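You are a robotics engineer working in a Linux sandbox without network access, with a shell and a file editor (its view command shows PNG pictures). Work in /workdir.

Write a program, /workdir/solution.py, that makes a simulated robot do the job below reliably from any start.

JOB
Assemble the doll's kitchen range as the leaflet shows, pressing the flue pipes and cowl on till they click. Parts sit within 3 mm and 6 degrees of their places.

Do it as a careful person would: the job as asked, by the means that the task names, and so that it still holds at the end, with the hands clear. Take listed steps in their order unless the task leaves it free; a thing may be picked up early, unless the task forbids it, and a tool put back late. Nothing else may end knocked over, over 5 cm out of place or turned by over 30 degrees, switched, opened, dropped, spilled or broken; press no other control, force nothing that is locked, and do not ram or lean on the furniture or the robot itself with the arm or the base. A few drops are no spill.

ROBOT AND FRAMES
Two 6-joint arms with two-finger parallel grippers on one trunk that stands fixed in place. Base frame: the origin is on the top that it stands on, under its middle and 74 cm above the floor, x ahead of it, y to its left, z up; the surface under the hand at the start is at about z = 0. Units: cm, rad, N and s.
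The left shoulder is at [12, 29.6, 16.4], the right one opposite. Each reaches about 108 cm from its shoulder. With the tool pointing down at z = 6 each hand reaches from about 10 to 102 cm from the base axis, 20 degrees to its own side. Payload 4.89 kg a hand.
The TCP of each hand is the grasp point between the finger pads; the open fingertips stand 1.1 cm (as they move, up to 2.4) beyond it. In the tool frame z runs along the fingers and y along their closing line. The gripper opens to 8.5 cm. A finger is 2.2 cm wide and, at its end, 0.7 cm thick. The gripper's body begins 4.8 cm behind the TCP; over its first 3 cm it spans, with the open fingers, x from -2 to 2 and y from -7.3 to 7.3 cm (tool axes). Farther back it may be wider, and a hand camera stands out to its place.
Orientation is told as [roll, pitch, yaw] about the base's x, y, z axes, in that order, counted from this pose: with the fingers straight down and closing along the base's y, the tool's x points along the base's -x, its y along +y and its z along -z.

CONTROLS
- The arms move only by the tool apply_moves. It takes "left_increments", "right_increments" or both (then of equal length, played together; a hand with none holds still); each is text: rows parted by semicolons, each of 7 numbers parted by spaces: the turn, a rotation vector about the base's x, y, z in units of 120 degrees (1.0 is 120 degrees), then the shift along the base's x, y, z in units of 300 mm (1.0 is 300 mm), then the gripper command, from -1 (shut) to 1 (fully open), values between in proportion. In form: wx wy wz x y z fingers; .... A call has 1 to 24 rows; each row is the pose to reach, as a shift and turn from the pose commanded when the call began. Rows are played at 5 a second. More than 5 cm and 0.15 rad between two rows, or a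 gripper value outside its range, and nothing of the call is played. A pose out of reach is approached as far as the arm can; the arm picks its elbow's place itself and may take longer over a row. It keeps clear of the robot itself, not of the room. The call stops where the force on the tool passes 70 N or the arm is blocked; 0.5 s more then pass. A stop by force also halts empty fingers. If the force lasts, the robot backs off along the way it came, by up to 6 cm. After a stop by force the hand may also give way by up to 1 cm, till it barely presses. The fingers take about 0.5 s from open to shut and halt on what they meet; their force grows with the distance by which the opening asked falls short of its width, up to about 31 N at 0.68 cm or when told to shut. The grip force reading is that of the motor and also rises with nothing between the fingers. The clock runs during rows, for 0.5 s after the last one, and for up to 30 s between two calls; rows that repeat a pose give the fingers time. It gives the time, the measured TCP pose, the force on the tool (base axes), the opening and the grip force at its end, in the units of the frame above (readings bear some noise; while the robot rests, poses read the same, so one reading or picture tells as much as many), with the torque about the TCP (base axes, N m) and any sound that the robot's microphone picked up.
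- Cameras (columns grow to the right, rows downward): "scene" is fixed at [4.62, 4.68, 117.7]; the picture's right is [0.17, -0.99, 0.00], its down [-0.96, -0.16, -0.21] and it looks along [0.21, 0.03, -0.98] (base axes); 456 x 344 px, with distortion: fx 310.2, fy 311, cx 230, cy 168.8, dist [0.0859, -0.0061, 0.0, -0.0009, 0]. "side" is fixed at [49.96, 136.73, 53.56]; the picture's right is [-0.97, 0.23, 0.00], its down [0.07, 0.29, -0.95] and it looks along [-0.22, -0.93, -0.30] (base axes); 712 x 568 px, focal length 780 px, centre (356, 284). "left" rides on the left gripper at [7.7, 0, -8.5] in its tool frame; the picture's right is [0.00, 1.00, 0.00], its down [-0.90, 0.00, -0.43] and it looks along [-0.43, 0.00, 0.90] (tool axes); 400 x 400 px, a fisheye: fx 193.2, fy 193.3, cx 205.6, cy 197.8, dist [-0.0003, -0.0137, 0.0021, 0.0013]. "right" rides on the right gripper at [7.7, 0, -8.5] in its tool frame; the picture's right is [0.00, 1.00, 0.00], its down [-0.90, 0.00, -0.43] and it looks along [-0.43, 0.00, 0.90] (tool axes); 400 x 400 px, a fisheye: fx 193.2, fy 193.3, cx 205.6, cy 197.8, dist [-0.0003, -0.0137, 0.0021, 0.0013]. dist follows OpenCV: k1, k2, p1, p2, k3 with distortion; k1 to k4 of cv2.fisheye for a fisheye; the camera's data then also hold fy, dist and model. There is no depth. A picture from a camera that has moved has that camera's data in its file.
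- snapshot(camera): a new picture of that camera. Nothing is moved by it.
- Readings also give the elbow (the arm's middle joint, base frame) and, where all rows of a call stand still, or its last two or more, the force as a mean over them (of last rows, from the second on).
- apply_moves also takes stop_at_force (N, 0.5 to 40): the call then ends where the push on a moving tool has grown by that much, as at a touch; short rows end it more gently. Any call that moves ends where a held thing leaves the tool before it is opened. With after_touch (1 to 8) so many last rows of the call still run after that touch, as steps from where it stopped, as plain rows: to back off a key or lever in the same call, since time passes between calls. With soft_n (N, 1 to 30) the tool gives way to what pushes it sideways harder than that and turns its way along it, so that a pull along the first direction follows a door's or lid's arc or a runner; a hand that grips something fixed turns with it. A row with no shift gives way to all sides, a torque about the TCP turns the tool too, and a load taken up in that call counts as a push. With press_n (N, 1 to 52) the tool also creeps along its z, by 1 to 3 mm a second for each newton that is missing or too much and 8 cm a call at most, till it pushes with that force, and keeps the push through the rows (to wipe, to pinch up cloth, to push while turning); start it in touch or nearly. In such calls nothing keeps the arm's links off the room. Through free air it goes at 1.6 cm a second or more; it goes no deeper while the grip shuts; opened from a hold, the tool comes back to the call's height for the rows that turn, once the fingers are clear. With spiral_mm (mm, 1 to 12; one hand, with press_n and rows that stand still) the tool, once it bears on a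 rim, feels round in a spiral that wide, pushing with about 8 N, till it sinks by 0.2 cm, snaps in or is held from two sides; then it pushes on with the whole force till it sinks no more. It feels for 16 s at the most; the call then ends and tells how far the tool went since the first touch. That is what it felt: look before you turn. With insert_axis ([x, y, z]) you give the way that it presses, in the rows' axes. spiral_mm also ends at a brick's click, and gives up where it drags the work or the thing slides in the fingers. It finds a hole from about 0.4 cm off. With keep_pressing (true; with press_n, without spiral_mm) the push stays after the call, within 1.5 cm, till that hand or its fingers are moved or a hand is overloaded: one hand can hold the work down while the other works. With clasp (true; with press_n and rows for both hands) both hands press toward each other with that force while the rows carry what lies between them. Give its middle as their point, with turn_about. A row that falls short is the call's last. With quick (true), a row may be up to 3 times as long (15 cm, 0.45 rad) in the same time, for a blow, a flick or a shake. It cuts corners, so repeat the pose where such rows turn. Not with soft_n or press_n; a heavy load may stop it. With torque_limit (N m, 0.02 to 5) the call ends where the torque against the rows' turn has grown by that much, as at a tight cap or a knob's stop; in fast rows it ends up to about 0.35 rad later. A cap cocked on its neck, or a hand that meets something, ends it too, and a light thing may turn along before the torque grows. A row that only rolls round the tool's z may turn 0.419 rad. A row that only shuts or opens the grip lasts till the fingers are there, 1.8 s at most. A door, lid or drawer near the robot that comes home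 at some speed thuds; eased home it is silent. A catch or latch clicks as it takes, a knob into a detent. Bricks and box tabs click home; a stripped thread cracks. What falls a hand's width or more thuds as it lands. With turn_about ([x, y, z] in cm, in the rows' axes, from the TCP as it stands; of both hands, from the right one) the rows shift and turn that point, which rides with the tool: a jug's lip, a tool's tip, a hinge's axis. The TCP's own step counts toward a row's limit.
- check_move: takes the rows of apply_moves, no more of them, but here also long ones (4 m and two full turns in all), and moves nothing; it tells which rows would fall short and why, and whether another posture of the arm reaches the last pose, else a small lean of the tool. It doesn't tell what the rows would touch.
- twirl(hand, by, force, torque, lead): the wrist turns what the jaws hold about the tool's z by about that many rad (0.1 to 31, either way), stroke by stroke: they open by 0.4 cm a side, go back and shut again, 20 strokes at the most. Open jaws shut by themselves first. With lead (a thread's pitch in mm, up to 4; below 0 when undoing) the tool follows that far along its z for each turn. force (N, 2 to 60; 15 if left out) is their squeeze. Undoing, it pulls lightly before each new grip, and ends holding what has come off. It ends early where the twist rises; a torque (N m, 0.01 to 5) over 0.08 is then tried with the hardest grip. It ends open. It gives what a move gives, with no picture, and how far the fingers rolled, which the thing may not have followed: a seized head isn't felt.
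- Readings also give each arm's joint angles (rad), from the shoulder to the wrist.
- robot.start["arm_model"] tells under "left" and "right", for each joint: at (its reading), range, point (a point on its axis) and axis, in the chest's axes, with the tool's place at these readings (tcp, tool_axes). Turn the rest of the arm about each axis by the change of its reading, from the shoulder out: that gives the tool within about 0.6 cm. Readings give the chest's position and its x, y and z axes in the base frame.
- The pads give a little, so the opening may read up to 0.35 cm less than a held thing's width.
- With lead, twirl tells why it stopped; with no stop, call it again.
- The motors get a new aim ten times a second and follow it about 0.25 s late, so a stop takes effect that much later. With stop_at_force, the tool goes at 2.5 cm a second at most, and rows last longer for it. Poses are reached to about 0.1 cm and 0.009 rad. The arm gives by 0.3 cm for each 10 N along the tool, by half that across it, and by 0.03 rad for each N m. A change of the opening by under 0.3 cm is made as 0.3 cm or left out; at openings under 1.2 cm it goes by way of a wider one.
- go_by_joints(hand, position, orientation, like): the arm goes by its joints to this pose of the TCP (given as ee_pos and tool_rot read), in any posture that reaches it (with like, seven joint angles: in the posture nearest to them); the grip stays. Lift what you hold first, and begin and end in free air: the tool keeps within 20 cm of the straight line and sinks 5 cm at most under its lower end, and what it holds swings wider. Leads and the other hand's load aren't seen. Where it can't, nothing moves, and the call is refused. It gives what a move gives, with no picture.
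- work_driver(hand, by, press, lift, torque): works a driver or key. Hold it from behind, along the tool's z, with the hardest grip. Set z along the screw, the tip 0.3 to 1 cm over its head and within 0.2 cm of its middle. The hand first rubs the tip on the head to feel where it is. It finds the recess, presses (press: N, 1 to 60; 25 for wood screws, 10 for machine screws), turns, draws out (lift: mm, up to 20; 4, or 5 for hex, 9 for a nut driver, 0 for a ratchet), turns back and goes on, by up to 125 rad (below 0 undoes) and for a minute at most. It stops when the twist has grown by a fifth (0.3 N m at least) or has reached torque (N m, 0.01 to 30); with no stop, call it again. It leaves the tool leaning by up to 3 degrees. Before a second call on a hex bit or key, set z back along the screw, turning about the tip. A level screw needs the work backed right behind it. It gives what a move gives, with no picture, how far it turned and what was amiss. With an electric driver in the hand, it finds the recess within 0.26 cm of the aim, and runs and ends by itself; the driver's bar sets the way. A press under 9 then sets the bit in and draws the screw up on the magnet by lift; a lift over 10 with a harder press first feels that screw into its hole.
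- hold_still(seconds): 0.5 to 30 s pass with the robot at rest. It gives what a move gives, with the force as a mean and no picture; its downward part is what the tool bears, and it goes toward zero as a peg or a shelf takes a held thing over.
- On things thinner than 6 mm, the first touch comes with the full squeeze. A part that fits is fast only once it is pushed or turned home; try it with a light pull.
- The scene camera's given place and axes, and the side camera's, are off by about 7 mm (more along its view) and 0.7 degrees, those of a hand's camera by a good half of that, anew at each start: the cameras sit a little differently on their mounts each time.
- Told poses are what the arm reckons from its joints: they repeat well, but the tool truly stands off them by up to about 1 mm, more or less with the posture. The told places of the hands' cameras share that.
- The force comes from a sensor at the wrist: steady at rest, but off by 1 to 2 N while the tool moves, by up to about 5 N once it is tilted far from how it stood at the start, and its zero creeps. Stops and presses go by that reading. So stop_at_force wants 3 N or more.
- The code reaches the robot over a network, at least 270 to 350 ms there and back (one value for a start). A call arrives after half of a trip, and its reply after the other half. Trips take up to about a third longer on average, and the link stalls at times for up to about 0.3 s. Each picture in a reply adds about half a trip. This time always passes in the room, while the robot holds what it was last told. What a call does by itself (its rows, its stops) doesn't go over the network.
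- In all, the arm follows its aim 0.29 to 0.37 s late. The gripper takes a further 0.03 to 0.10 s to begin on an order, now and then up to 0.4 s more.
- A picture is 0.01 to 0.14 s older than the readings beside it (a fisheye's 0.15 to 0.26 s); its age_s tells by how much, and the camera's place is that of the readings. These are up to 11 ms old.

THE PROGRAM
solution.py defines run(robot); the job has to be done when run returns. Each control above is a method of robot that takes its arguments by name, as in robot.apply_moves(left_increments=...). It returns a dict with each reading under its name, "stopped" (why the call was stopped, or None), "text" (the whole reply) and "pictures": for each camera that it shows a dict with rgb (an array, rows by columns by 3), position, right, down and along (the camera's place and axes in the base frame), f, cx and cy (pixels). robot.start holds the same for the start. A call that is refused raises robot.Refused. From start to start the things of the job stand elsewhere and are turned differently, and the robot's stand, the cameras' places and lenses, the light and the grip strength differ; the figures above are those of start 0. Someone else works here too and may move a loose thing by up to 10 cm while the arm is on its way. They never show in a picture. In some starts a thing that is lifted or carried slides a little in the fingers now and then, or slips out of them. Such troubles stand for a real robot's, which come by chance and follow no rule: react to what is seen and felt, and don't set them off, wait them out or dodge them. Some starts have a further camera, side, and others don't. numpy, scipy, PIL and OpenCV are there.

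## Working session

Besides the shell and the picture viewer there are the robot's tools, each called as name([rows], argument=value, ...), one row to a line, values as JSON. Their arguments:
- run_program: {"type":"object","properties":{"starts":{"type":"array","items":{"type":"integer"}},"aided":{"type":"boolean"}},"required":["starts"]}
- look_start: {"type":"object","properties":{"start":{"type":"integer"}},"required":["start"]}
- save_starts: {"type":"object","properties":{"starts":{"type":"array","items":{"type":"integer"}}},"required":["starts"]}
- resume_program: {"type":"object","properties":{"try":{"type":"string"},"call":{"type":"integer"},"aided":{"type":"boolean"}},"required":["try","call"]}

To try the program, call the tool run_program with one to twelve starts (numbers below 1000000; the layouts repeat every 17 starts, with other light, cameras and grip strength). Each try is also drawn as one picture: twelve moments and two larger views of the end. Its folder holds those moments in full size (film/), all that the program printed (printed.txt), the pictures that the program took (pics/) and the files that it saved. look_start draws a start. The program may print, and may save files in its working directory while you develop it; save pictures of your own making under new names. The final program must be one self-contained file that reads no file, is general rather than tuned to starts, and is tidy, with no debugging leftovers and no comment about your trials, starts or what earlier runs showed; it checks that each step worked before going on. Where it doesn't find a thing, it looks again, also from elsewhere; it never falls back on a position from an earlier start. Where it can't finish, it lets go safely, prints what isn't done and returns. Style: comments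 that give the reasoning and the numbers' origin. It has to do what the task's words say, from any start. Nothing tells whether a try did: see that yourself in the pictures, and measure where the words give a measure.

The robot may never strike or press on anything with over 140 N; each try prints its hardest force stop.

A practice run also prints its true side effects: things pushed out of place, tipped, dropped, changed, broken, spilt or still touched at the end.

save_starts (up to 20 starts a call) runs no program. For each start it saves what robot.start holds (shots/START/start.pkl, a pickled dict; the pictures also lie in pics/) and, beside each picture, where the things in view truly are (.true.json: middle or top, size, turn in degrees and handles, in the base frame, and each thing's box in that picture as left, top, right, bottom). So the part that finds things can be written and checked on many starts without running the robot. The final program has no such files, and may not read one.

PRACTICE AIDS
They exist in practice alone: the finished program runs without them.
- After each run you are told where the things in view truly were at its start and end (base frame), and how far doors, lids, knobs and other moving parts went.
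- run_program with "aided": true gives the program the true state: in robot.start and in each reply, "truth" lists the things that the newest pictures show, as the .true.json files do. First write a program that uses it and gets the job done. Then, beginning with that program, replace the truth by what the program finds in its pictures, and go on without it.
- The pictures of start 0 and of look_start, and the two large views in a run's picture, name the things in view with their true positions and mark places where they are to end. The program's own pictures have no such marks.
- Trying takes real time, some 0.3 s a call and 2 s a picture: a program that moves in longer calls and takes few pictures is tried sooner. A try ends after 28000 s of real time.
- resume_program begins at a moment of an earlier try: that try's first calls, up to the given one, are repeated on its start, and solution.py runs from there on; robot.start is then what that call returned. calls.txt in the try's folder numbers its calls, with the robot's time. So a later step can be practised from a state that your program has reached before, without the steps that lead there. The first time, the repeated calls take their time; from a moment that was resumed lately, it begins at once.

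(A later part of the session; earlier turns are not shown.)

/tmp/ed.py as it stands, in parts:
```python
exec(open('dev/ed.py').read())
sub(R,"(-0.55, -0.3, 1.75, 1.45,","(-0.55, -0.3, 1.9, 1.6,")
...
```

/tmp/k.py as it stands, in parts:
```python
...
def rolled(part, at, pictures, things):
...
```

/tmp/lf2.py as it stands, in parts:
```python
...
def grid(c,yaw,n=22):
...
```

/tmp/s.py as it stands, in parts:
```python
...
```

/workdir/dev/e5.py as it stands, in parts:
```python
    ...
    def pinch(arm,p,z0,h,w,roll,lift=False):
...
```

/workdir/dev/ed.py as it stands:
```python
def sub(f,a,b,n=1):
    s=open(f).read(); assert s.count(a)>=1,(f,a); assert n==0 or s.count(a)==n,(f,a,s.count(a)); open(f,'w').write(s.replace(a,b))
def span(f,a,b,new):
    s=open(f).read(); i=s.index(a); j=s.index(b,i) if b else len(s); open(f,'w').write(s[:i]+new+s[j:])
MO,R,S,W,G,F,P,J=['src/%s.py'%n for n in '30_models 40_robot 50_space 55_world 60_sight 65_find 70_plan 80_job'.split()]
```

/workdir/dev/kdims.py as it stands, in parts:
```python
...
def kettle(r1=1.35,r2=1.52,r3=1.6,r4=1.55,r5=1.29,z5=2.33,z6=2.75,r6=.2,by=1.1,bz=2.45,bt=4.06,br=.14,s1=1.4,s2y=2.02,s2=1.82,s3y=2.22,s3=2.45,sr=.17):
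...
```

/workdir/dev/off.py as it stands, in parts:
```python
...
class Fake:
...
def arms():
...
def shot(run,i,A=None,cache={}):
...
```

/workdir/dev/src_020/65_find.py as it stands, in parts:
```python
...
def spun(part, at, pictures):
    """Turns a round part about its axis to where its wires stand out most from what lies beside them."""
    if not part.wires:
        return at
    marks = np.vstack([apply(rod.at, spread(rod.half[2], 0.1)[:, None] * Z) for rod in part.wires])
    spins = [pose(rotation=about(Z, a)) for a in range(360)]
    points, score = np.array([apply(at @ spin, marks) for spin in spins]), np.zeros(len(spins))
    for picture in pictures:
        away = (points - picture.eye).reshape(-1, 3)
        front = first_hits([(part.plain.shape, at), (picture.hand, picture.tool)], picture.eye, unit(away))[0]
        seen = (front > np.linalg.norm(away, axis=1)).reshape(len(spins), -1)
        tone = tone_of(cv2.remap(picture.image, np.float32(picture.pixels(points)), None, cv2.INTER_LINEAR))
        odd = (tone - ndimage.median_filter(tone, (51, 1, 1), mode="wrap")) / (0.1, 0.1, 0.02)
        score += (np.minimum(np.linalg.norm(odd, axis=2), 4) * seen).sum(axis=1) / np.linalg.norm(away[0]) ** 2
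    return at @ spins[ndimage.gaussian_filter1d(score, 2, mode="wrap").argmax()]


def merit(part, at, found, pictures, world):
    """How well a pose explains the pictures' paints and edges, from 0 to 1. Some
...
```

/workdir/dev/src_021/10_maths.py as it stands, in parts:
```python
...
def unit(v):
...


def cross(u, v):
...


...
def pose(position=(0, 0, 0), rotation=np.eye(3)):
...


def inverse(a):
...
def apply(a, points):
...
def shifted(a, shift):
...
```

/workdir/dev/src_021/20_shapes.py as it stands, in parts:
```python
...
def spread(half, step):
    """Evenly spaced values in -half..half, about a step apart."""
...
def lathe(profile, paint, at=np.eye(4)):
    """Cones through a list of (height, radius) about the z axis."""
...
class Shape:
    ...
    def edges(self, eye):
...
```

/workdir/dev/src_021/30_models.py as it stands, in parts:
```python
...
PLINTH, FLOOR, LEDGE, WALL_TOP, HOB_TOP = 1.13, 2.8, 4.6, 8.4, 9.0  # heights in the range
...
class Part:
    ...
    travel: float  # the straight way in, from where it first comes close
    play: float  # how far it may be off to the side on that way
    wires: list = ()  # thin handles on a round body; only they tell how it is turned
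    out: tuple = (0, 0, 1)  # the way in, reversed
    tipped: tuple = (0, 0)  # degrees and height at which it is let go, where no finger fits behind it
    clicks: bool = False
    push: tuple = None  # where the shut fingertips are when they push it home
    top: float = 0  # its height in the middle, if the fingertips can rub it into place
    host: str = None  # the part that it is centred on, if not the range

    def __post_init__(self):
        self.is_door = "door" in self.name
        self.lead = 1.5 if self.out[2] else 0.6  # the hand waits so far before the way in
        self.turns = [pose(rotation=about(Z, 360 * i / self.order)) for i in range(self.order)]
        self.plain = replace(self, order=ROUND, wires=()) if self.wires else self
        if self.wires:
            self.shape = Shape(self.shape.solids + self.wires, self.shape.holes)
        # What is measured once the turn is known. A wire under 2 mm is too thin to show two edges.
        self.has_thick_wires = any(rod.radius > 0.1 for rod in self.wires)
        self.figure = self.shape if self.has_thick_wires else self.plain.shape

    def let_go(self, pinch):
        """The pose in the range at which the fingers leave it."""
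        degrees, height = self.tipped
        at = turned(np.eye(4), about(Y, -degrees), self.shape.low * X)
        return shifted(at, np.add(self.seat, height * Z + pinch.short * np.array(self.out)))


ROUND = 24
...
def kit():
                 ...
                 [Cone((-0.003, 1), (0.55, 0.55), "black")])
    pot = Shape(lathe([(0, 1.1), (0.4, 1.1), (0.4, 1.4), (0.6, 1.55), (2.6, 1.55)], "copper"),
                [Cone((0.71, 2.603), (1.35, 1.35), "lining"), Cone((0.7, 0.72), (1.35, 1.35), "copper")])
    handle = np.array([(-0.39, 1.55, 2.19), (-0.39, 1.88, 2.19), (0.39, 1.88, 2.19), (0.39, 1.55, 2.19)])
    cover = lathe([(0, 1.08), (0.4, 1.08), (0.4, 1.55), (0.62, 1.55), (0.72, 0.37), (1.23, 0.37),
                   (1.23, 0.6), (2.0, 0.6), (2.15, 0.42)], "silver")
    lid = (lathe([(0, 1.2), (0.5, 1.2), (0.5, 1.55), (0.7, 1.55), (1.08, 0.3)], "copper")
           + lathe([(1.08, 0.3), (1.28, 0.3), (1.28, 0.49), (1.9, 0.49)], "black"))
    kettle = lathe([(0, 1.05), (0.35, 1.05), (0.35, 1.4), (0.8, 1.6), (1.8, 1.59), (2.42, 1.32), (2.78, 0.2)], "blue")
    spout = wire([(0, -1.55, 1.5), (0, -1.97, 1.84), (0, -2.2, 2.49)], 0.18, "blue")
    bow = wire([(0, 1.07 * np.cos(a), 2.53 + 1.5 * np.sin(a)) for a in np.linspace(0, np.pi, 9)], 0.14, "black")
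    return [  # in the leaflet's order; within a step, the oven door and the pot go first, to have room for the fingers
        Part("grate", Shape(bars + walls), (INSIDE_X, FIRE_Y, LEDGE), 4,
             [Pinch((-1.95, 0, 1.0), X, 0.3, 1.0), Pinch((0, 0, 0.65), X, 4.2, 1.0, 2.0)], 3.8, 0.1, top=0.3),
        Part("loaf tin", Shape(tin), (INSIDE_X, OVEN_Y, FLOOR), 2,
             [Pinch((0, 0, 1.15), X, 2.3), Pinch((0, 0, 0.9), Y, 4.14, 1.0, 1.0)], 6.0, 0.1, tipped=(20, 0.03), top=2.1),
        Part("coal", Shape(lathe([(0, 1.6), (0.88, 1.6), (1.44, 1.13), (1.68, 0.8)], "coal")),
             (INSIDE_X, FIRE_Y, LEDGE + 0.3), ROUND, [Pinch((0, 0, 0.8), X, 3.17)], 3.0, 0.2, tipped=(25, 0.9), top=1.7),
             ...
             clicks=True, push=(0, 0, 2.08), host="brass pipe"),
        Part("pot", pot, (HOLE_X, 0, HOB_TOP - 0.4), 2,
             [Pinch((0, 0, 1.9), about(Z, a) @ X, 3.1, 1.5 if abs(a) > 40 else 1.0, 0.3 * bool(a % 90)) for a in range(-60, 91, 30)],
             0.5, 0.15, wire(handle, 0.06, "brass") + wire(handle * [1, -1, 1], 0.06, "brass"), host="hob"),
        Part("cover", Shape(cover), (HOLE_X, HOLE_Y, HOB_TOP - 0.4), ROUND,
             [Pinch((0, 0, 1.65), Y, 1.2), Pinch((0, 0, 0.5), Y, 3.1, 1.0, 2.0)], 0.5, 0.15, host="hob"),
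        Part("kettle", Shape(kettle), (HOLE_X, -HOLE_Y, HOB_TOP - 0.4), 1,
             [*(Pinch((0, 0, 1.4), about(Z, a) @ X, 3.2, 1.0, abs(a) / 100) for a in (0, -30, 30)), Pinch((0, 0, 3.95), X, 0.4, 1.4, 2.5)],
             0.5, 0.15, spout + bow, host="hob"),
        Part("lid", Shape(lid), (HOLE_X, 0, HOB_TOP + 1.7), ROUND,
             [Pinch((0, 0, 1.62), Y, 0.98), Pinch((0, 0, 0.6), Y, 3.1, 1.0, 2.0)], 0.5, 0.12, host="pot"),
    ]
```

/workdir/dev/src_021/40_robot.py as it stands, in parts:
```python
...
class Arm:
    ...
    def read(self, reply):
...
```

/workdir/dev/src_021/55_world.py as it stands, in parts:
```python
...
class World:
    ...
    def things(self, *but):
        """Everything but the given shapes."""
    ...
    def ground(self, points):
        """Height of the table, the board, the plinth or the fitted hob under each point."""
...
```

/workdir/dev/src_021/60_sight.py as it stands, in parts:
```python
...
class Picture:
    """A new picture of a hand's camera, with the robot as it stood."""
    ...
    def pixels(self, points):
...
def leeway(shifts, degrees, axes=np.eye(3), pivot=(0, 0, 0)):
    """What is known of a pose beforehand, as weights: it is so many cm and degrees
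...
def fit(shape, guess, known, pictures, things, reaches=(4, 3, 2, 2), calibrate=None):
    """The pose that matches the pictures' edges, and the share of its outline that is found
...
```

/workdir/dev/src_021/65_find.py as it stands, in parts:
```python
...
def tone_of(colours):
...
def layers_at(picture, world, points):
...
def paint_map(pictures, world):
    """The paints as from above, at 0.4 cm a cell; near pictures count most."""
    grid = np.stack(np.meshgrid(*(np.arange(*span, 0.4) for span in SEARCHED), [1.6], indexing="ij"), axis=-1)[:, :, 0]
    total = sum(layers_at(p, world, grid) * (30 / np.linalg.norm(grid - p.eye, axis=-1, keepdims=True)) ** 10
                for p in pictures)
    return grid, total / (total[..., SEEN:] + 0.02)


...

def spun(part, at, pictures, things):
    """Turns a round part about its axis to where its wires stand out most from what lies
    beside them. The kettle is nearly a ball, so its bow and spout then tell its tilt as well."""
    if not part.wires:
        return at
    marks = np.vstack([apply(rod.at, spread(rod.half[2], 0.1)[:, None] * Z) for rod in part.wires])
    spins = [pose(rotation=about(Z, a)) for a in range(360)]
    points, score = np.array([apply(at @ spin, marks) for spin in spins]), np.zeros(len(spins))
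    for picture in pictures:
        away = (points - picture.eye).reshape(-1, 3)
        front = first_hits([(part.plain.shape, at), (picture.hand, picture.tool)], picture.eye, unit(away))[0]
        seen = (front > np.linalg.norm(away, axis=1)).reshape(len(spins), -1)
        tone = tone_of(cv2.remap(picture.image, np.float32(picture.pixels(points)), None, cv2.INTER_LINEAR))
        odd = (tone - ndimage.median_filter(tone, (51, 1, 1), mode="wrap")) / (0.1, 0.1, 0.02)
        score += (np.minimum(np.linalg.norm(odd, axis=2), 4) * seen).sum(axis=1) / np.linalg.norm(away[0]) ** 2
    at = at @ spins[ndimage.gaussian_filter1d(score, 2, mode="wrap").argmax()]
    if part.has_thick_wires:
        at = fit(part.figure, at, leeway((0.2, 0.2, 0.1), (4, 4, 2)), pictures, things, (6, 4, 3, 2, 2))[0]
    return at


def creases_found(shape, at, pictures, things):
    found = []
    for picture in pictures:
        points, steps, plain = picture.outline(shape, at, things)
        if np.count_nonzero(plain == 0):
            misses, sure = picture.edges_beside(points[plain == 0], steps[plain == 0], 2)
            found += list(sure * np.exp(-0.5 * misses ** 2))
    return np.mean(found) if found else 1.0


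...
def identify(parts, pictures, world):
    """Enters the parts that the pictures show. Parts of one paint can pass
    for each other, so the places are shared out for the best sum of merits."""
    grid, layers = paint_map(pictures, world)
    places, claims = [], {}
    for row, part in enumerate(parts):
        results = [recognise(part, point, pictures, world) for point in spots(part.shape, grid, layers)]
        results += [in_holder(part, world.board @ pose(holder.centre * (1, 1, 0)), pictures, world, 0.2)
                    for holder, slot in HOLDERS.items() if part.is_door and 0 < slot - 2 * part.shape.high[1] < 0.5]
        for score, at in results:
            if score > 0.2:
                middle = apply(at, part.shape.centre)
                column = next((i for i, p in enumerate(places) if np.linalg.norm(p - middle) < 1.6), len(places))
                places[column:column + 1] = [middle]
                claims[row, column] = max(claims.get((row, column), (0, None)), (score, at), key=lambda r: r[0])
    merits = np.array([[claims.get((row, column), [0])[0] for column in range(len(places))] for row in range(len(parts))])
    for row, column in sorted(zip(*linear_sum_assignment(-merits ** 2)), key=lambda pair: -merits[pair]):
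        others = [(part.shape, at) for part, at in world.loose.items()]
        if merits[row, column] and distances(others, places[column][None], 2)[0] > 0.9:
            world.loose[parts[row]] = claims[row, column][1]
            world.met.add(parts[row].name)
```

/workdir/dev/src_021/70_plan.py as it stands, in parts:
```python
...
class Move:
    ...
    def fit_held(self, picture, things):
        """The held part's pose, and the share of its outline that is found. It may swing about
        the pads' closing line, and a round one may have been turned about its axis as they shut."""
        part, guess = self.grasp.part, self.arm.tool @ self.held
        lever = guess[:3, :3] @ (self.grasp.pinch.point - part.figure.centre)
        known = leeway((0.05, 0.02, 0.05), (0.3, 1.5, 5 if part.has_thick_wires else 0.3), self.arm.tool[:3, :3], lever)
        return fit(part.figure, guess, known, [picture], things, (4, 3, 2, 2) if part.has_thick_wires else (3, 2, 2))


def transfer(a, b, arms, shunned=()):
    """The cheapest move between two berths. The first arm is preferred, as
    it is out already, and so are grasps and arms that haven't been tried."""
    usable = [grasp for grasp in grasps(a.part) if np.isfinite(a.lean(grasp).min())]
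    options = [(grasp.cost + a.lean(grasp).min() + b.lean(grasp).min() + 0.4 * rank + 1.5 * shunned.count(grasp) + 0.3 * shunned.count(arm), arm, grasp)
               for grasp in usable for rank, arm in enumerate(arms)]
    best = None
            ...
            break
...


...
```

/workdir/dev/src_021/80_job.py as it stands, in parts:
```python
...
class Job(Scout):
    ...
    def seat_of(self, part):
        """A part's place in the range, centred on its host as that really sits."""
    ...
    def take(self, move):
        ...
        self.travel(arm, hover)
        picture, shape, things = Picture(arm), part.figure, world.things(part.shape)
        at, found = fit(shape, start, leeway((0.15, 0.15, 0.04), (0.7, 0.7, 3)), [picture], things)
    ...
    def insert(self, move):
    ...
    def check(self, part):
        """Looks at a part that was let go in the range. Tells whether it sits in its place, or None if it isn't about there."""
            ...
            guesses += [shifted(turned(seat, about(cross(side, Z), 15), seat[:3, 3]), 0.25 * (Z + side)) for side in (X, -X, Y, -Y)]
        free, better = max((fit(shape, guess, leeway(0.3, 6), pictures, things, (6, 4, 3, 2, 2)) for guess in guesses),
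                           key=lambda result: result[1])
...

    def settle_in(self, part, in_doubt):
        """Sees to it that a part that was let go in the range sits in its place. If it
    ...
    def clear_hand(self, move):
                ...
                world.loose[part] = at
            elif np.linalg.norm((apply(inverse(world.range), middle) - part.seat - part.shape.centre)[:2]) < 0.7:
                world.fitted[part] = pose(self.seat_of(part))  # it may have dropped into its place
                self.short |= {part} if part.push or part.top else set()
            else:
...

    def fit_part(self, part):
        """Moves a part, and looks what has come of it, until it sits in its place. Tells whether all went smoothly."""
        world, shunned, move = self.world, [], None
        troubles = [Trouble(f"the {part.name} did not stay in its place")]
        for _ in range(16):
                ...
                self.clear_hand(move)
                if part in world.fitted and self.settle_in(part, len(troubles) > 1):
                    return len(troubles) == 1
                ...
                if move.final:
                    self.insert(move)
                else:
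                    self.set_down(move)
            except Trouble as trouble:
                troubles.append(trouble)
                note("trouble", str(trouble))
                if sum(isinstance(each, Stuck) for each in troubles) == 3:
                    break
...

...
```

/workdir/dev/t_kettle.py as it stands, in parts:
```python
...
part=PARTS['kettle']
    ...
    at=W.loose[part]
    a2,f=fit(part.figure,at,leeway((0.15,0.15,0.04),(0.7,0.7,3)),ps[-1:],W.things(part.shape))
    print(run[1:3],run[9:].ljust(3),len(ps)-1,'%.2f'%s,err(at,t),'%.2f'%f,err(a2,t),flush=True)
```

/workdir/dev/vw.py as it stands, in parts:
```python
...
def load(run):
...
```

View /tmp/a.png

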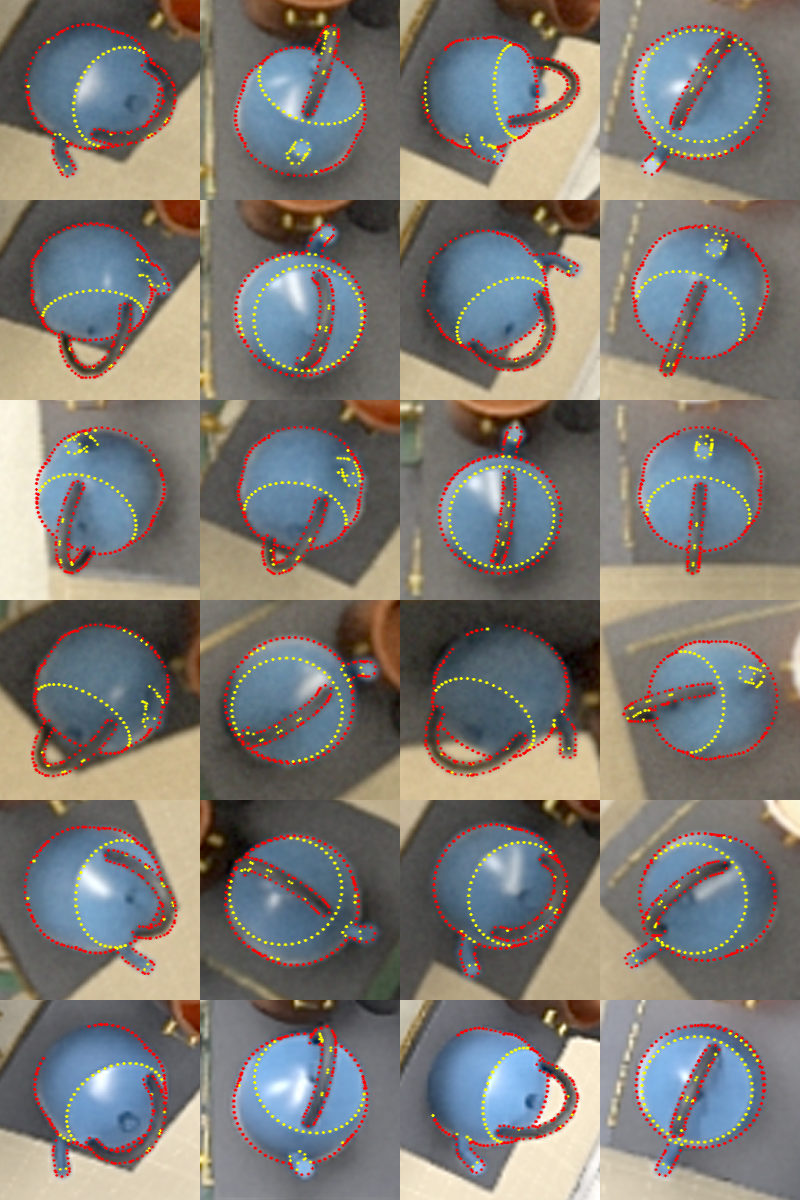

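```bash
cd /workdir; cat > /tmp/e.py <<'EOF'
exec(open('dev/ed.py').read())
sub(MO,'''    host: str = None  # the part that it is centred on, if not the range
''','''    host: str = None  # the part that it is centred on, if not the range
    glossy: Shape = None  # the kettle as it looks on pale ground, which its rim mirrors
''')
sub(MO,"replace(self, order=ROUND, wires=())","replace(self, order=ROUND, wires=(), glossy=None)")
span(MO,"        # What is measured once the turn is known.","    def let_go",'''
    def figure(self, at):
        """What is measured once the turn is known. The pot's handles are too thin to show two edges."""
        return self.plain.shape if self.glossy is None else self.glossy if at[2, 3] < 5 else self.shape

''')
sub(MO,'''    kettle = lathe([(0, 1.05), (0.35, 1.05), (0.35, 1.4), (0.8, 1.6), (1.8, 1.59), (2.42, 1.32), (2.78, 0.2)], "blue")
''','''    kettle, trimmed = (lathe([(0, 1.05), (0.35, 1.05), (0.35, 1.4 - less), (0.8, 1.6 - less), (1.8, 1.59 - less),
                              (2.42, 1.32 - less), (2.78, 0.2)], "blue") for less in (0, 0.09))
''')
sub(MO,'spout + bow, host="hob"),','spout + bow, host="hob", glossy=Shape(trimmed + spout + bow)),')
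span(F,"def spun(part","    marks = np.vstack([apply(rod.at, spread(rod.half[2], 0.1)",'''def rolled(kettle, at, pictures, things):
    """The kettle is nearly a ball, so only its bow and spout tell how it is turned: of all
    rotations, it has the one that puts the bow on thin dark lines and the spout on blue."""
    belly, radius = 1.35 * Z, 1.65
    bow, spout = (np.vstack([apply(rod.at, spread(rod.half[2], 0.25)[:, None] * Z) for rod in kettle.wires if rod.paint == paint])
                  for paint in ("black", "blue"))

    def scores(middle, rotations):
        total = np.zeros(len(rotations))
        for picture in pictures:
            tone, ahead = tone_of(picture.image), middle - picture.eye
            size = int(0.45 * picture.focal[0] / np.linalg.norm(ahead)) * 2 + 1
            column, row = np.clip(picture.pixels(middle), size, 399 - size).astype(int)
            dark = cv2.morphologyEx(tone[..., 0], cv2.MORPH_BLACKHAT, np.ones((size, size))) / 0.3
            blue = 1.3 - (tone[..., 1] - np.median(tone[row - size:row + size, column - size:column + size, 1])) / 0.35
            for marks, layer in ((bow, dark), (spout, blue)):
                points = middle + (marks - belly) @ rotations.transpose(0, 2, 1)
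                seen = np.linalg.norm(np.cross(unit(points - picture.eye), ahead), axis=-1) > radius
                seen |= ((points - middle) @ ahead < 0) & (marks is bow)
                layer = ndimage.gaussian_filter(np.clip(layer, 0, 1), 1)
                total += (seen * (ndimage.map_coordinates(layer, picture.pixels(points).T[::-1], order=1).T - 0.25)).mean(axis=1)
        return total

    middle, results = apply(at, belly), []
    rotations = Rotation.from_quat(np.random.default_rng(0).normal(size=(30000, 4))).as_matrix()  # about 7 degrees apart
    score = scores(middle, rotations)
    for _ in range(3):
        best = rotations[score.argmax()]
        score[np.einsum("nij,ij->n", rotations, best) > 1 + 2 * np.cos(np.radians(22))] = -np.inf
        results.append(fit(kettle.figure(at), pose(middle - best @ belly, best), leeway((0.2, 0.2, 0.1), 6), pictures, things)[0])
    return max(results, key=lambda result: scores(apply(result, belly), result[None, :3, :3])[0])


def spun(part, at, pictures, things):
    """Turns a round part about its axis to where its wires stand out most from what lies beside them."""
    if not part.wires or not pictures:
        return at
    if part.glossy:
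        return rolled(part, at, pictures, things)
''')
span(F,"    at = at @ spins[ndimage.gaussian_filter1d","def creases_found",'''    return at @ spins[ndimage.gaussian_filter1d(score, 2, mode="wrap").argmax()]


''')
sub(F,'''    total = sum(layers_at(p, world, grid)''','''    over_hob = world.ground(grid.reshape(-1, 3) + HOB_TOP * Z).reshape(grid.shape[:2]) > HOB_TOP
    grid[over_hob] += HOB_TOP * Z
    total = sum(layers_at(p, world, grid)''')
sub(F,'"""The paints as from above, at 0.4 cm a cell; near pictures count most."""','"""The paints as from above, just over the board or the fitted hob, at 0.4 cm a cell; near pictures count most."""')
span(P,"        lever = guess[:3, :3] @ (self.grasp.pinch.point - part.figure.centre)","\n\ndef transfer",'''        shape = part.figure(guess)
        lever = guess[:3, :3] @ (self.grasp.pinch.point - shape.centre)
        known = leeway((0.05, 0.02, 0.05), (0.3, 1.5, 5 if part.glossy else 0.3), self.arm.tool[:3, :3], lever)
        return fit(shape, guess, known, [picture], things, (4, 3, 2, 2) if part.glossy else (3, 2, 2))
''')
sub(J,"Picture(arm), part.figure, world.things(part.shape)","Picture(arm), part.figure(start), world.things(part.shape)")
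EOF
./py /tmp/e.py; sed -i 's/fit(part.figure,at/fit(part.figure(at),at/' dev/t_kettle.py; sed -n 20,24p src/10_maths.py; (./py dev/t_kettle.py 020 > /tmp/o1 2>&1 & ./py dev/t_kettle.py 021 > /tmp/o2 2>&1; wait); cat /tmp/o1 /tmp/o2
```

```text
def unit(v):
    v = np.asarray(v, float)
    return v / np.maximum(np.linalg.norm(v, axis=-1, keepdims=True), 1e-12)


20 51  3 0.55 [-0.02  0.02 -0.04| 1.4   -0.5] 0.82 [-0.13  0.00 -0.02| 1.0   -0.6]
20 52  3 0.62 [-0.00  0.07 -0.06| 2.4   -0.6] 0.81 [-0.03  0.07 -0.02| 1.5   -0.7]
20 54  3 0.61 [-0.02  0.04 -0.06| 1.6   -0.2] 0.84 [-0.02 -0.01 -0.04| 1.2    0.2]
20 58  3 0.61 [ 0.07  0.03 -0.07| 0.6    0.2] 0.82 [ 0.06  0.10 -0.03| 1.7   -0.2]
20 59  3 0.63 [-0.01 -0.03 -0.03| 1.1   -0.9] 0.87 [-0.02 -0.02  0.02| 0.8   -0.6]
20 61  3 0.59 [ 0.02  0.07 -0.05| 1.6   -0.1] 0.79 [-0.03  0.08 -0.02| 1.8    0.2]
20 64  3 0.63 [-0.03  0.03 -0.02| 1.4   -0.1] 0.82 [-0.07  0.09  0.03| 1.4   -0.5]
20 67  3 0.52 [-0.01 -0.05 -0.08| 0.7    0.3] 0.79 [-0.08 -0.09 -0.01| 1.8    0.5]
20 70  3 0.58 [-0.00 -0.05 -0.06| 0.6   -0.4] 0.82 [ 0.04 -0.02 -0.04| 1.9    0.1]
20 74  3 0.58 [-0.06 -0.00 -0.01| 3.3   -0.0] 0.80 [-0.15  0.09  0.04| 0.4   -0.6]
20 77  3 0.60 [-0.05  0.07 -0.00| 1.3    0.5] 0.85 [-0.05 -0.02  0.02| 2.0    0.1]
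21 100 3 0.62 [ 0.03 -0.02 -0.01| 1.4   -0.0] 0.79 [-0.02 -0.20  0.06| 2.0   -0.2]
21 85  3 0.53 [-0.03  0.06 -0.04| 0.7   -0.8] 0.82 [-0.11  0.02 -0.00| 2.3   -0.5]
21 86  4 0.57 [-0.02  0.10 -0.05| 0.9   -0.5] 0.77 [ 0.19 -0.06  0.02| 0.5   -0.9]
21 87  3 0.60 [ 0.04  0.00 -0.04| 2.0   -0.2] 0.72 [ 0.20 -0.07  0.02| 1.2   -0.7]
21 88  3 0.61 [-0.10 -0.01 -0.09| 1.4   -0.1] 0.76 [-0.19 -0.16 -0.01| 1.0   -0.7]
21 89  3 0.60 [ 0.05 -0.05 -0.08| 0.4   -0.4] 0.79 [ 0.16  0.10 -0.05| 1.4    0.3]
21 90  4 0.60 [-0.02  0.02  0.00| 1.2    0.1] 0.79 [-0.03  0.11  0.05| 3.0   -0.2]
21 92  4 0.59 [ 0.02  0.11  0.04| 0.8   -0.1] 0.84 [-0.02 -0.13  0.08| 1.7   -0.0]
21 93  3 0.63 [ 0.01 -0.06 -0.02| 1.4   -0.8] 0.88 [ 0.04 -0.07 -0.06| 0.9   -1.4]
21 96  3 0.61 [-0.03 -0.01 -0.06| 1.1   -0.2] 0.85 [-0.01  0.04 -0.06| 1.2   -0.6]
21 99  3 0.54 [ 0.13  0.09  0.02| 1.1   -0.5] 0.83 [-0.03 -0.05  0.05| 1.4   -1.3]
```

```bash
cd /workdir; X='TRUTH held|c[0-9]+ (range|host|down|calibrated) ' ; f(){ awk -v a=$2 -v b=$3 '$1>=a && $1<=b' runs/021_start$1/log.txt | grep -Ev "$X" | sed -E 's/(probe \([^)]*\) \w+ [-0-9.]+) .*\] /\1 /' | cut -c1-120; echo; }; f 85 880 1130; f 99 930 1125;  f 87 1600 1800
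```

```text
 882 p72 c501 hover 0.83 0.76 [0.02 0.01 0.04|0.0 0.1 -0.1]
 896 p72 c508 shut 5.81 5.80 (-0.90 -0.50 0.40)
 902 p73 c513 load 0.80 [0.01 -0.03 0.03|-0.0 0.4 -0.0]
 912 p73 c518 probe (0.00 0.00 0.00) True 0.01 (-0.70 0.00 -1.90) 5.81
 925 p75 c528 check hob 0.79 0.79 [-0.04 0.00 0.01|0.1 0.3 -0.0]
 930 p76 c531 inspect long pipe 0.56 (1.02 179.64)
 933 p77 c534 inspect long pipe 0.71 (0.91 179.63)
 938 p78 c537 inspect long pipe 0.76 (0.02 0.41)
 938 p78 c537 move long pipe right True (0 0 3.40) 1.39 44.44 45.00
 947 p79 c542 hover 0.77 0.56 [0.00 0.05 0.03|0.1 0.0 -0.1]
 960 p79 c549 shut 1.52 1.50 (-0.90 3.00 1.20)
 971 p80 c556 load 0.50 [0.05 0.05 -0.01|-0.1 -0.2 0.0]
 979 p80 c561 probe (0.00 0.00 0.00) True 0.98 (-0.70 0.60 2.00) 1.52
 981 p81 c563 load 0.42 [-0.00 0.01 -0.01|-1.7 1.7 -0.0]
 989 p81 c568 probe (-0.16 0.00 0.00) True 0.98 (-0.70 1.00 1.80) 1.52
 991 p82 c570 load 0.56 [0.05 0.05 0.00|-0.0 -0.2 -0.0]
 999 p82 c575 probe (0.16 0.00 0.00) True 1.01 (-0.80 1.00 2.20) 1.52
1001 p83 c577 load 0.48 [0.05 0.05 -0.01|-0.1 -0.2 0.0]
1009 p83 c582 probe (0.00 -0.16 0.00) True 0.98 (-1.20 1.20 1.70) 1.52
1011 p84 c584 load 0.50 [-0.01 -0.00 0.00|-2.2 2.1 0.0]
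1019 p84 c589 probe (0.00 0.16 0.00) True 0.97 (-0.50 1.30 1.80) 1.52
1021 p85 c591 load 0.51 [0.04 0.05 -0.00|-0.2 0.3 0.0]
1029 p85 c596 probe (-0.16 -0.16 0.00) True 1.03 (-0.60 1.40 1.90) 1.52
1031 p86 c598 load 0.52 [-0.01 -0.01 -0.01|-2.4 2.2 0.0]
1039 p86 c603 probe (-0.16 0.16 0.00) True 1.01 (-0.30 1.00 1.60) 1.52
1041 p87 c605 load 0.54 [0.04 0.05 0.01|-0.2 0.2 0.0]
1049 p87 c610 probe (0.16 -0.16 0.00) True 1.01 (-0.10 1.00 1.50) 1.52
1051 p88 c612 load 0.51 [0.05 0.06 -0.01|-0.0 0.0 0.0]
1059 p88 c617 probe (0.16 0.16 0.00) True 0.94 (-0.40 1.00 1.70) 1.52
1061 p88 c618 trouble the long pipe did not go in
1082 p88 c629 set down True [-0.01 0.02 0.01|-0.3 -0.3 0.4] (-0.70 3.10 2.00)
1094 p89 c638 inspect long pipe 0.53 (0.25 5.27)
1094 p89 c638 move long pipe right True (0 0 3.40) 1.39 45.17 45.00
1105 p90 c643 hover 0.69 0.65 [-0.19 0.08 -0.01|0.2 0.0 -5.0]
1118 p90 c650 shut 1.52 1.50 (-0.70 3.20 1.20)
1130 p91 c657 load 0.83 [0.01 -0.03 -0.02|-0.7 0.0 0.0]

 934 p85 c559 load 0.53 [-0.01 -0.02 0.03|0.3 -0.3 0.0]
 944 p85 c564 set down True [-0.01 0.01 -0.00|-0.1 -0.1 -0.2] (0.10 0.20 0.20)
 955 p86 c573 inspect brass pipe 0.65 (0.89 179.56)
 959 p87 c576 inspect brass pipe 0.63 (0.10 0.63)
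 959 p87 c576 move brass pipe right True (0 0 1.90) 1.37 44.52 45.00
 967 p88 c581 hover 0.57 0.36 [-0.10 0.02 0.00|0.0 -0.0 4.7]
 980 p88 c588 shut 1.63 1.50 (0.40 -0.20 1.00)
 988 p89 c593 load 0.49 [-0.01 -0.01 -0.01|-3.0 3.1 0.0]
 995 p89 c598 probe (0.00 0.00 0.00) True 1.10 (-0.40 -0.20 -0.90) 1.63
 997 p90 c600 load 0.59 [0.03 0.03 0.00|0.0 -0.1 -0.0]
1004 p90 c605 probe (-0.16 0.00 0.00) True 1.05 (-0.40 0.10 -1.00) 1.63
1006 p91 c607 load 0.59 [-0.01 -0.01 -0.01|-4.1 4.3 0.0]
1013 p91 c612 probe (0.16 0.00 0.00) True 1.08 (-0.50 -0.10 -1.70) 1.63
1015 p92 c614 load 0.59 [0.02 0.02 0.01|0.1 -0.1 0.0]
1022 p92 c619 probe (0.00 -0.16 0.00) True 1.01 (-0.60 -0.30 -1.50) 1.63
1024 p93 c621 load 0.58 [0.02 0.02 -0.00|-0.8 0.7 0.0]
1031 p93 c626 probe (0.00 0.16 0.00) True 1.03 (-0.30 -0.40 -1.40) 1.63
1033 p94 c628 load 0.60 [0.02 0.02 0.01|0.3 -0.3 -0.0]
1040 p94 c633 probe (-0.16 -0.16 0.00) True 1.07 (-0.30 -0.10 -1.30) 1.63
1042 p95 c635 load 0.57 [0.02 0.02 -0.00|-1.1 1.0 0.0]
1050 p95 c640 probe (-0.16 0.16 0.00) True 1.03 (-0.70 -0.20 -0.90) 1.63
1051 p96 c642 load 0.59 [0.02 0.03 0.00|-0.0 0.0 -0.0]
1059 p96 c647 probe (0.16 -0.16 0.00) True 1.05 (-0.50 -0.10 -1.40) 1.63
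1060 p97 c649 load 0.60 [0.02 0.03 0.00|-0.0 0.1 -0.0]
1068 p97 c654 probe (0.16 0.16 0.00) True 1.03 (-0.20 -0.10 -1.50) 1.63
1070 p97 c655 trouble the brass pipe did not go in
1087 p97 c664 set down True [-0.05 0.01 0.07|-0.3 0.1 -0.4] (0.20 -0.70 0.70)
1098 p98 c671 inspect brass pipe 0.52 (0.05 9.27)
1098 p98 c671 move brass pipe left True (0 0 1.90) 1.37 45.01 45.00

1606 p133 c889 inspect cover 0.78 (0.05 0.30)
1606 p133 c889 move cover right True (0 0 1.65) 0.60 0.52 0.00
1622 p134 c897 hover 0.89 0.54 [-0.03 -0.05 -0.00|0.4 0.2 0.1]
1636 p134 c904 shut 1.21 1.20 (0.60 -1.60 0.80)
1655 p135 c912 load 0.73 [-0.01 0.04 -0.01|1.4 0.0 0.0]
1664 p135 c917 probe (0.00 0.00 0.00) True 0.28 (0.60 -1.00 0.90) 1.15
1666 p136 c919 load 0.83 [-0.00 0.05 -0.01|2.6 0.0 -0.0]
1675 p136 c924 probe (-0.20 0.00 0.00) True 0.39 (1.20 -1.60 -0.10) 1.15
1677 p137 c926 load 0.68 [0.00 0.05 -0.01|3.6 -0.0 -0.0]
1685 p137 c931 probe (0.20 0.00 0.00) True 0.42 (0.30 -0.70 0.80) 1.15
1687 p138 c933 load 0.84 [-0.00 0.05 -0.02|1.0 0.0 -0.0]
1695 p138 c938 probe (0.00 -0.20 0.00) True 0.62 (0.20 -1.50 0.30) 1.15
1697 p139 c940 load 0.81 [-0.00 0.04 -0.01|1.8 0.1 -0.0]
1706 p139 c945 probe (0.00 0.20 0.00) True 0.28 (0.40 -1.90 0.90) 1.15
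1708 p140 c947 load 0.73 [0.00 0.05 -0.02|2.2 0.0 -0.0]
1716 p140 c952 probe (-0.20 -0.20 0.00) True 0.61 (0.80 -1.00 0.80) 1.15
1717 p141 c954 load 0.68 [0.00 0.05 -0.01|3.0 0.0 -0.0]
1726 p141 c959 probe (-0.20 0.20 0.00) True 0.65 (0.30 -1.80 1.20) 1.15
1727 p142 c961 load 0.55 [0.00 0.04 -0.02|3.3 0.0 -0.0]
1736 p142 c966 probe (0.20 -0.20 0.00) True 0.58 (1.10 -1.30 0.80) 1.15
1737 p143 c968 load 0.78 [-0.00 0.06 -0.01|3.6 0.0 -0.0]
1746 p143 c973 probe (0.20 0.20 0.00) True 0.30 (0.60 -1.30 0.50) 1.15
1748 p143 c974 trouble the cover did not go in
1777 p143 c986 set down True [0.00 0.03 0.29|-0.1 0.0 0.2] (1.20 -0.80 0.70)
1792 p144 c997 inspect cover 0.74 (0.07 0.59)
1792 p144 c997 move cover right True (0 0 1.65) 0.60 0.25 0.00
```

```bash
cd /workdir; cat > /tmp/e.py <<'EOF'
exec(open('dev/ed.py').read())
sub(J,'''        free, better = max(''','''        if part.push:  # it may stand anywhere on its way in
            guesses += [shifted(seat, frame[:3, :3] @ part.out * out) for out in np.arange(0.7, part.travel, 0.7)]
        free, better = max(''')
sub(J,'''            middle = apply(at, part.shape.centre)
            if arm.width > 0.12 and gap''','''            middle = apply(at, part.shape.centre)
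            off = apply(inverse(world.range), middle) - part.seat - part.shape.centre
            if arm.width > 0.12 and gap''')
sub(J,'''            elif np.linalg.norm((apply(inverse(world.range), middle) - part.seat - part.shape.centre)[:2]) < 0.7:
                world.fitted[part] = pose(self.seat_of(part))  # it may have dropped into its place
''','''            elif np.linalg.norm((off - np.clip(off @ part.out, 0, part.travel) * np.array(part.out))[:2]) < 0.7:
                world.fitted[part] = pose(self.seat_of(part))  # it may have dropped onto its way in
''')
sub(J,"        world, shunned, move = self.world, [], None\n","        world, shunned, move, in_doubt = self.world, [], None, False\n")
sub(J,"self.settle_in(part, len(troubles) > 1):","self.settle_in(part, in_doubt):")
sub(J,'''                    self.insert(move)
                else:''','''                    self.insert(move)
                    in_doubt = False
                else:''')
sub(J,'''                troubles.append(trouble)
''','''                troubles.append(trouble)
                in_doubt = True
''')
EOF
./py /tmp/e.py; cat > /tmp/t5.py <<'EOF'
exec(open('dev/off.py').read())
def fm(v): return '[%5.2f %5.2f %5.2f|%5.1f %5.1f %5.1f]'%(*v[:3],*np.degrees(v[3:]))
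def note(*a):
    if a[0]=='check': global last; last='%.2f %.2f %s'%(a[2],a[3],fm(a[4]))
for run in [d[14:] for d in sorted(glob.glob('/workdir/runs/%s_*'%sys.argv[1]))]:
    D=load(run); i=0; A=arms()
    while i<len(D):
        if not D[i]['tag'].startswith('look<check'): i+=1; continue
        name=list(D[i]['fitted'])[-1]; part=PARTS[name]; n=4 if part.wires else 2
        if name in sys.argv[2:]:
            ps=[shot(run,j,A,{run:D}) for j in range(i,i+n)]; J=Job(Fake()); J.world=ps[-1].W; it=iter(ps); J.look=lambda *a: [p for p in [next(it,None)] if p]
            try: r=J.check(part)
            except Trouble as e: r=e
            print(run[9:],name,i,last,r,flush=True)
        i+=n
EOF
(./py /tmp/t5.py 021 "ash pan" "oven door" > /tmp/o1 2>&1 & ./py /tmp/t5.py 021 "fire door" kettle "long pipe" > /tmp/o2 2>&1; wait); cat /tmp/o1 /tmp/o2 | sort -k2,2 -s
```

```text
100 ash pan 50 0.75 0.76 [-0.00 -0.00 -0.01|  0.0  -0.1   0.0] True
85 ash pan 52 0.75 0.76 [-0.03  0.02  0.03| -0.0   0.1  -0.0] True
86 ash pan 46 0.80 0.80 [-0.02  0.04  0.02|  0.1   0.1   0.1] True
87 ash pan 51 0.77 0.78 [-0.01 -0.03  0.02| -0.0  -0.0  -0.3] True
88 ash pan 70 0.76 0.76 [-0.02 -0.08  0.01| -0.0   0.1  -0.1] True
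89 ash pan 52 0.79 0.78 [-0.02 -0.00  0.01|  0.1  -0.1   0.1] True
90 ash pan 46 0.80 0.80 [-0.02  0.04  0.01|  0.0  -0.0   0.1] True
91 ash pan 56 0.25 0.69 [-1.91 -0.04  0.11|  0.4   0.4  -0.6] False
92 ash pan 49 0.83 0.84 [-0.00 -0.01 -0.02|  0.0  -0.1   0.1] True
93 ash pan 79 0.81 0.82 [-0.02 -0.00  0.01|  0.0  -0.2   0.1] True
96 ash pan 48 0.80 0.80 [-0.02 -0.09  0.03|  0.0  -0.0   0.0] True
99 ash pan 52 0.77 0.79 [-0.01 -0.04  0.02|  0.0  -0.1  -0.0] True
100 fire door 63 0.71 0.74 [ 0.03  0.07 -0.03| -0.0  -0.3  -0.0] True
85 fire door 69 0.75 0.73 [ 0.05  0.08 -0.01|  0.0   0.0   0.5] True
86 fire door 65 0.78 0.79 [ 0.07 -0.01  0.01|  0.0  -0.3   0.1] True
87 fire door 69 0.73 0.72 [ 0.03  0.04  0.00| -0.0  -0.1   0.1] True
88 fire door 99 0.78 0.79 [ 0.03  0.08 -0.02| -0.0  -0.1   0.2] True
89 fire door 68 0.74 0.77 [ 0.09 -0.01 -0.01|  0.1  -0.2   0.1] True
90 fire door 59 0.75 0.75 [ 0.02  0.03 -0.02|  0.1  -0.1   0.1] True
92 fire door 64 0.82 0.81 [ 0.02 -0.00 -0.02|  0.1  -0.2  -0.0] True
93 fire door 105 0.77 0.77 [ 0.02  0.04 -0.01|  0.0  -0.2  -0.2] True
96 fire door 61 0.78 0.78 [ 0.03  0.02 -0.03|  0.0  -0.2  -0.0] True
99 fire door 69 0.78 0.75 [ 0.04  0.06 -0.02|  0.0  -0.1   0.2] True
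100 kettle 115 0.66 0.70 [-0.00 -0.09 -0.09| -0.6   0.4   0.3] True
85 kettle 128 0.67 0.67 [-0.05  0.02  0.03| -0.5   0.6  -1.6] True
86 kettle 121 0.78 0.77 [-0.03  0.04  0.01| -0.5   0.8   5.8] False
86 kettle 130 0.77 0.77 [-0.00  0.14  0.02| -0.5   0.7  -0.8] True
87 kettle 158 0.64 0.65 [ 0.04  0.00 -0.02| -0.8   0.5  -0.2] True
88 kettle 178 0.69 0.67 [-0.02 -0.05  0.07| -0.7  -0.1  -0.4] True
89 kettle 115 0.70 0.69 [-0.19 -0.07  0.03| -0.7   0.4   0.6] True
90 kettle 113 0.67 0.69 [-0.01 -0.03 -0.03| -0.5   0.8  -1.6] True
92 kettle 125 0.68 0.68 [-0.06  0.01 -0.02| -0.2   0.6  -1.2] True
93 kettle 152 0.75 0.75 [ 0.01  0.03 -0.03|  0.0   0.4  -0.6] True
96 kettle 106 0.70 0.72 [-0.05  0.11 -0.00| -0.6   0.6  -0.5] True
99 kettle 131 0.63 0.70 [-0.07  0.00  0.14|-19.5   1.1 -14.9] False
99 kettle 141 0.64 0.70 [-0.02 -0.01  0.18|  1.8 -43.9 167.4] False
99 kettle 151 0.53 0.61 [ 0.03  0.25  0.20|  4.7  51.2 -168.6] False
100 long pipe 75 0.77 0.78 [-0.10 -0.02  0.03|  0.0  -0.0  -0.0] True
85 long pipe 92 0.78 0.79 [-0.02 -0.04  0.05|  0.1   0.1  -0.0] True
86 long pipe 77 0.82 0.81 [-0.05 -0.04  0.05|  0.0   0.0  -0.0] True
87 long pipe 104 0.77 0.77 [-0.05 -0.02  0.02|  0.0  -0.1  -0.0] True
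88 long pipe 112 0.79 0.80 [-0.08  0.01  0.03|  0.0  -0.0   0.0] True
89 long pipe 83 0.80 0.81 [-0.06  0.01  0.02|  0.0  -0.0   0.0] True
90 long pipe 72 0.75 0.75 [-0.07 -0.00  0.03|  0.0  -0.0   0.0] True
92 long pipe 78 0.85 0.85 [-0.04  0.01  0.04| -0.0   0.1   0.0] True
93 long pipe 118 0.87 0.87 [-0.01  0.02  0.06|  0.1   0.1  -0.0] True
96 long pipe 71 0.78 0.77 [-0.07 -0.01  0.01|  0.1  -0.0  -0.0] True
99 long pipe 80 0.74 0.74 [-0.10 -0.00  0.01| -0.0  -0.1   0.0] True
100 oven door 55 0.77 0.80 [ 0.07  0.07 -0.01|  0.1  -0.1  -0.3] True
85 oven door 57 0.78 0.74 [ 0.05 -0.01  0.02|  0.0  -0.1  -0.1] True
86 oven door 53 0.80 0.79 [ 0.05  0.03 -0.00|  0.1   0.0  -0.1] True
87 oven door 56 0.73 0.74 [-0.02  0.08  0.05|  0.3  -0.1   0.7] True
88 oven door 79 0.75 0.83 [ 0.01 -0.01  0.02|  0.1  -0.0   0.1] True
89 oven door 60 0.77 0.78 [ 0.05  0.10  0.00| -0.1  -0.1   0.1] True
90 oven door 51 0.73 0.76 [ 0.04  0.05  0.01|  0.2  -0.1   0.0] True
92 oven door 56 0.76 0.78 [ 0.03  0.05  0.02|  0.1  -0.3  -0.1] True
93 oven door 87 0.82 0.82 [ 0.04 -0.03 -0.00|  0.1  -0.1  -0.1] True
96 oven door 53 0.73 0.75 [ 0.02  0.04  0.03|  0.0  -0.1   0.0] True
99 oven door 57 0.73 0.80 [ 0.05  0.07 -0.00|  0.1  -0.0   0.2] True
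```

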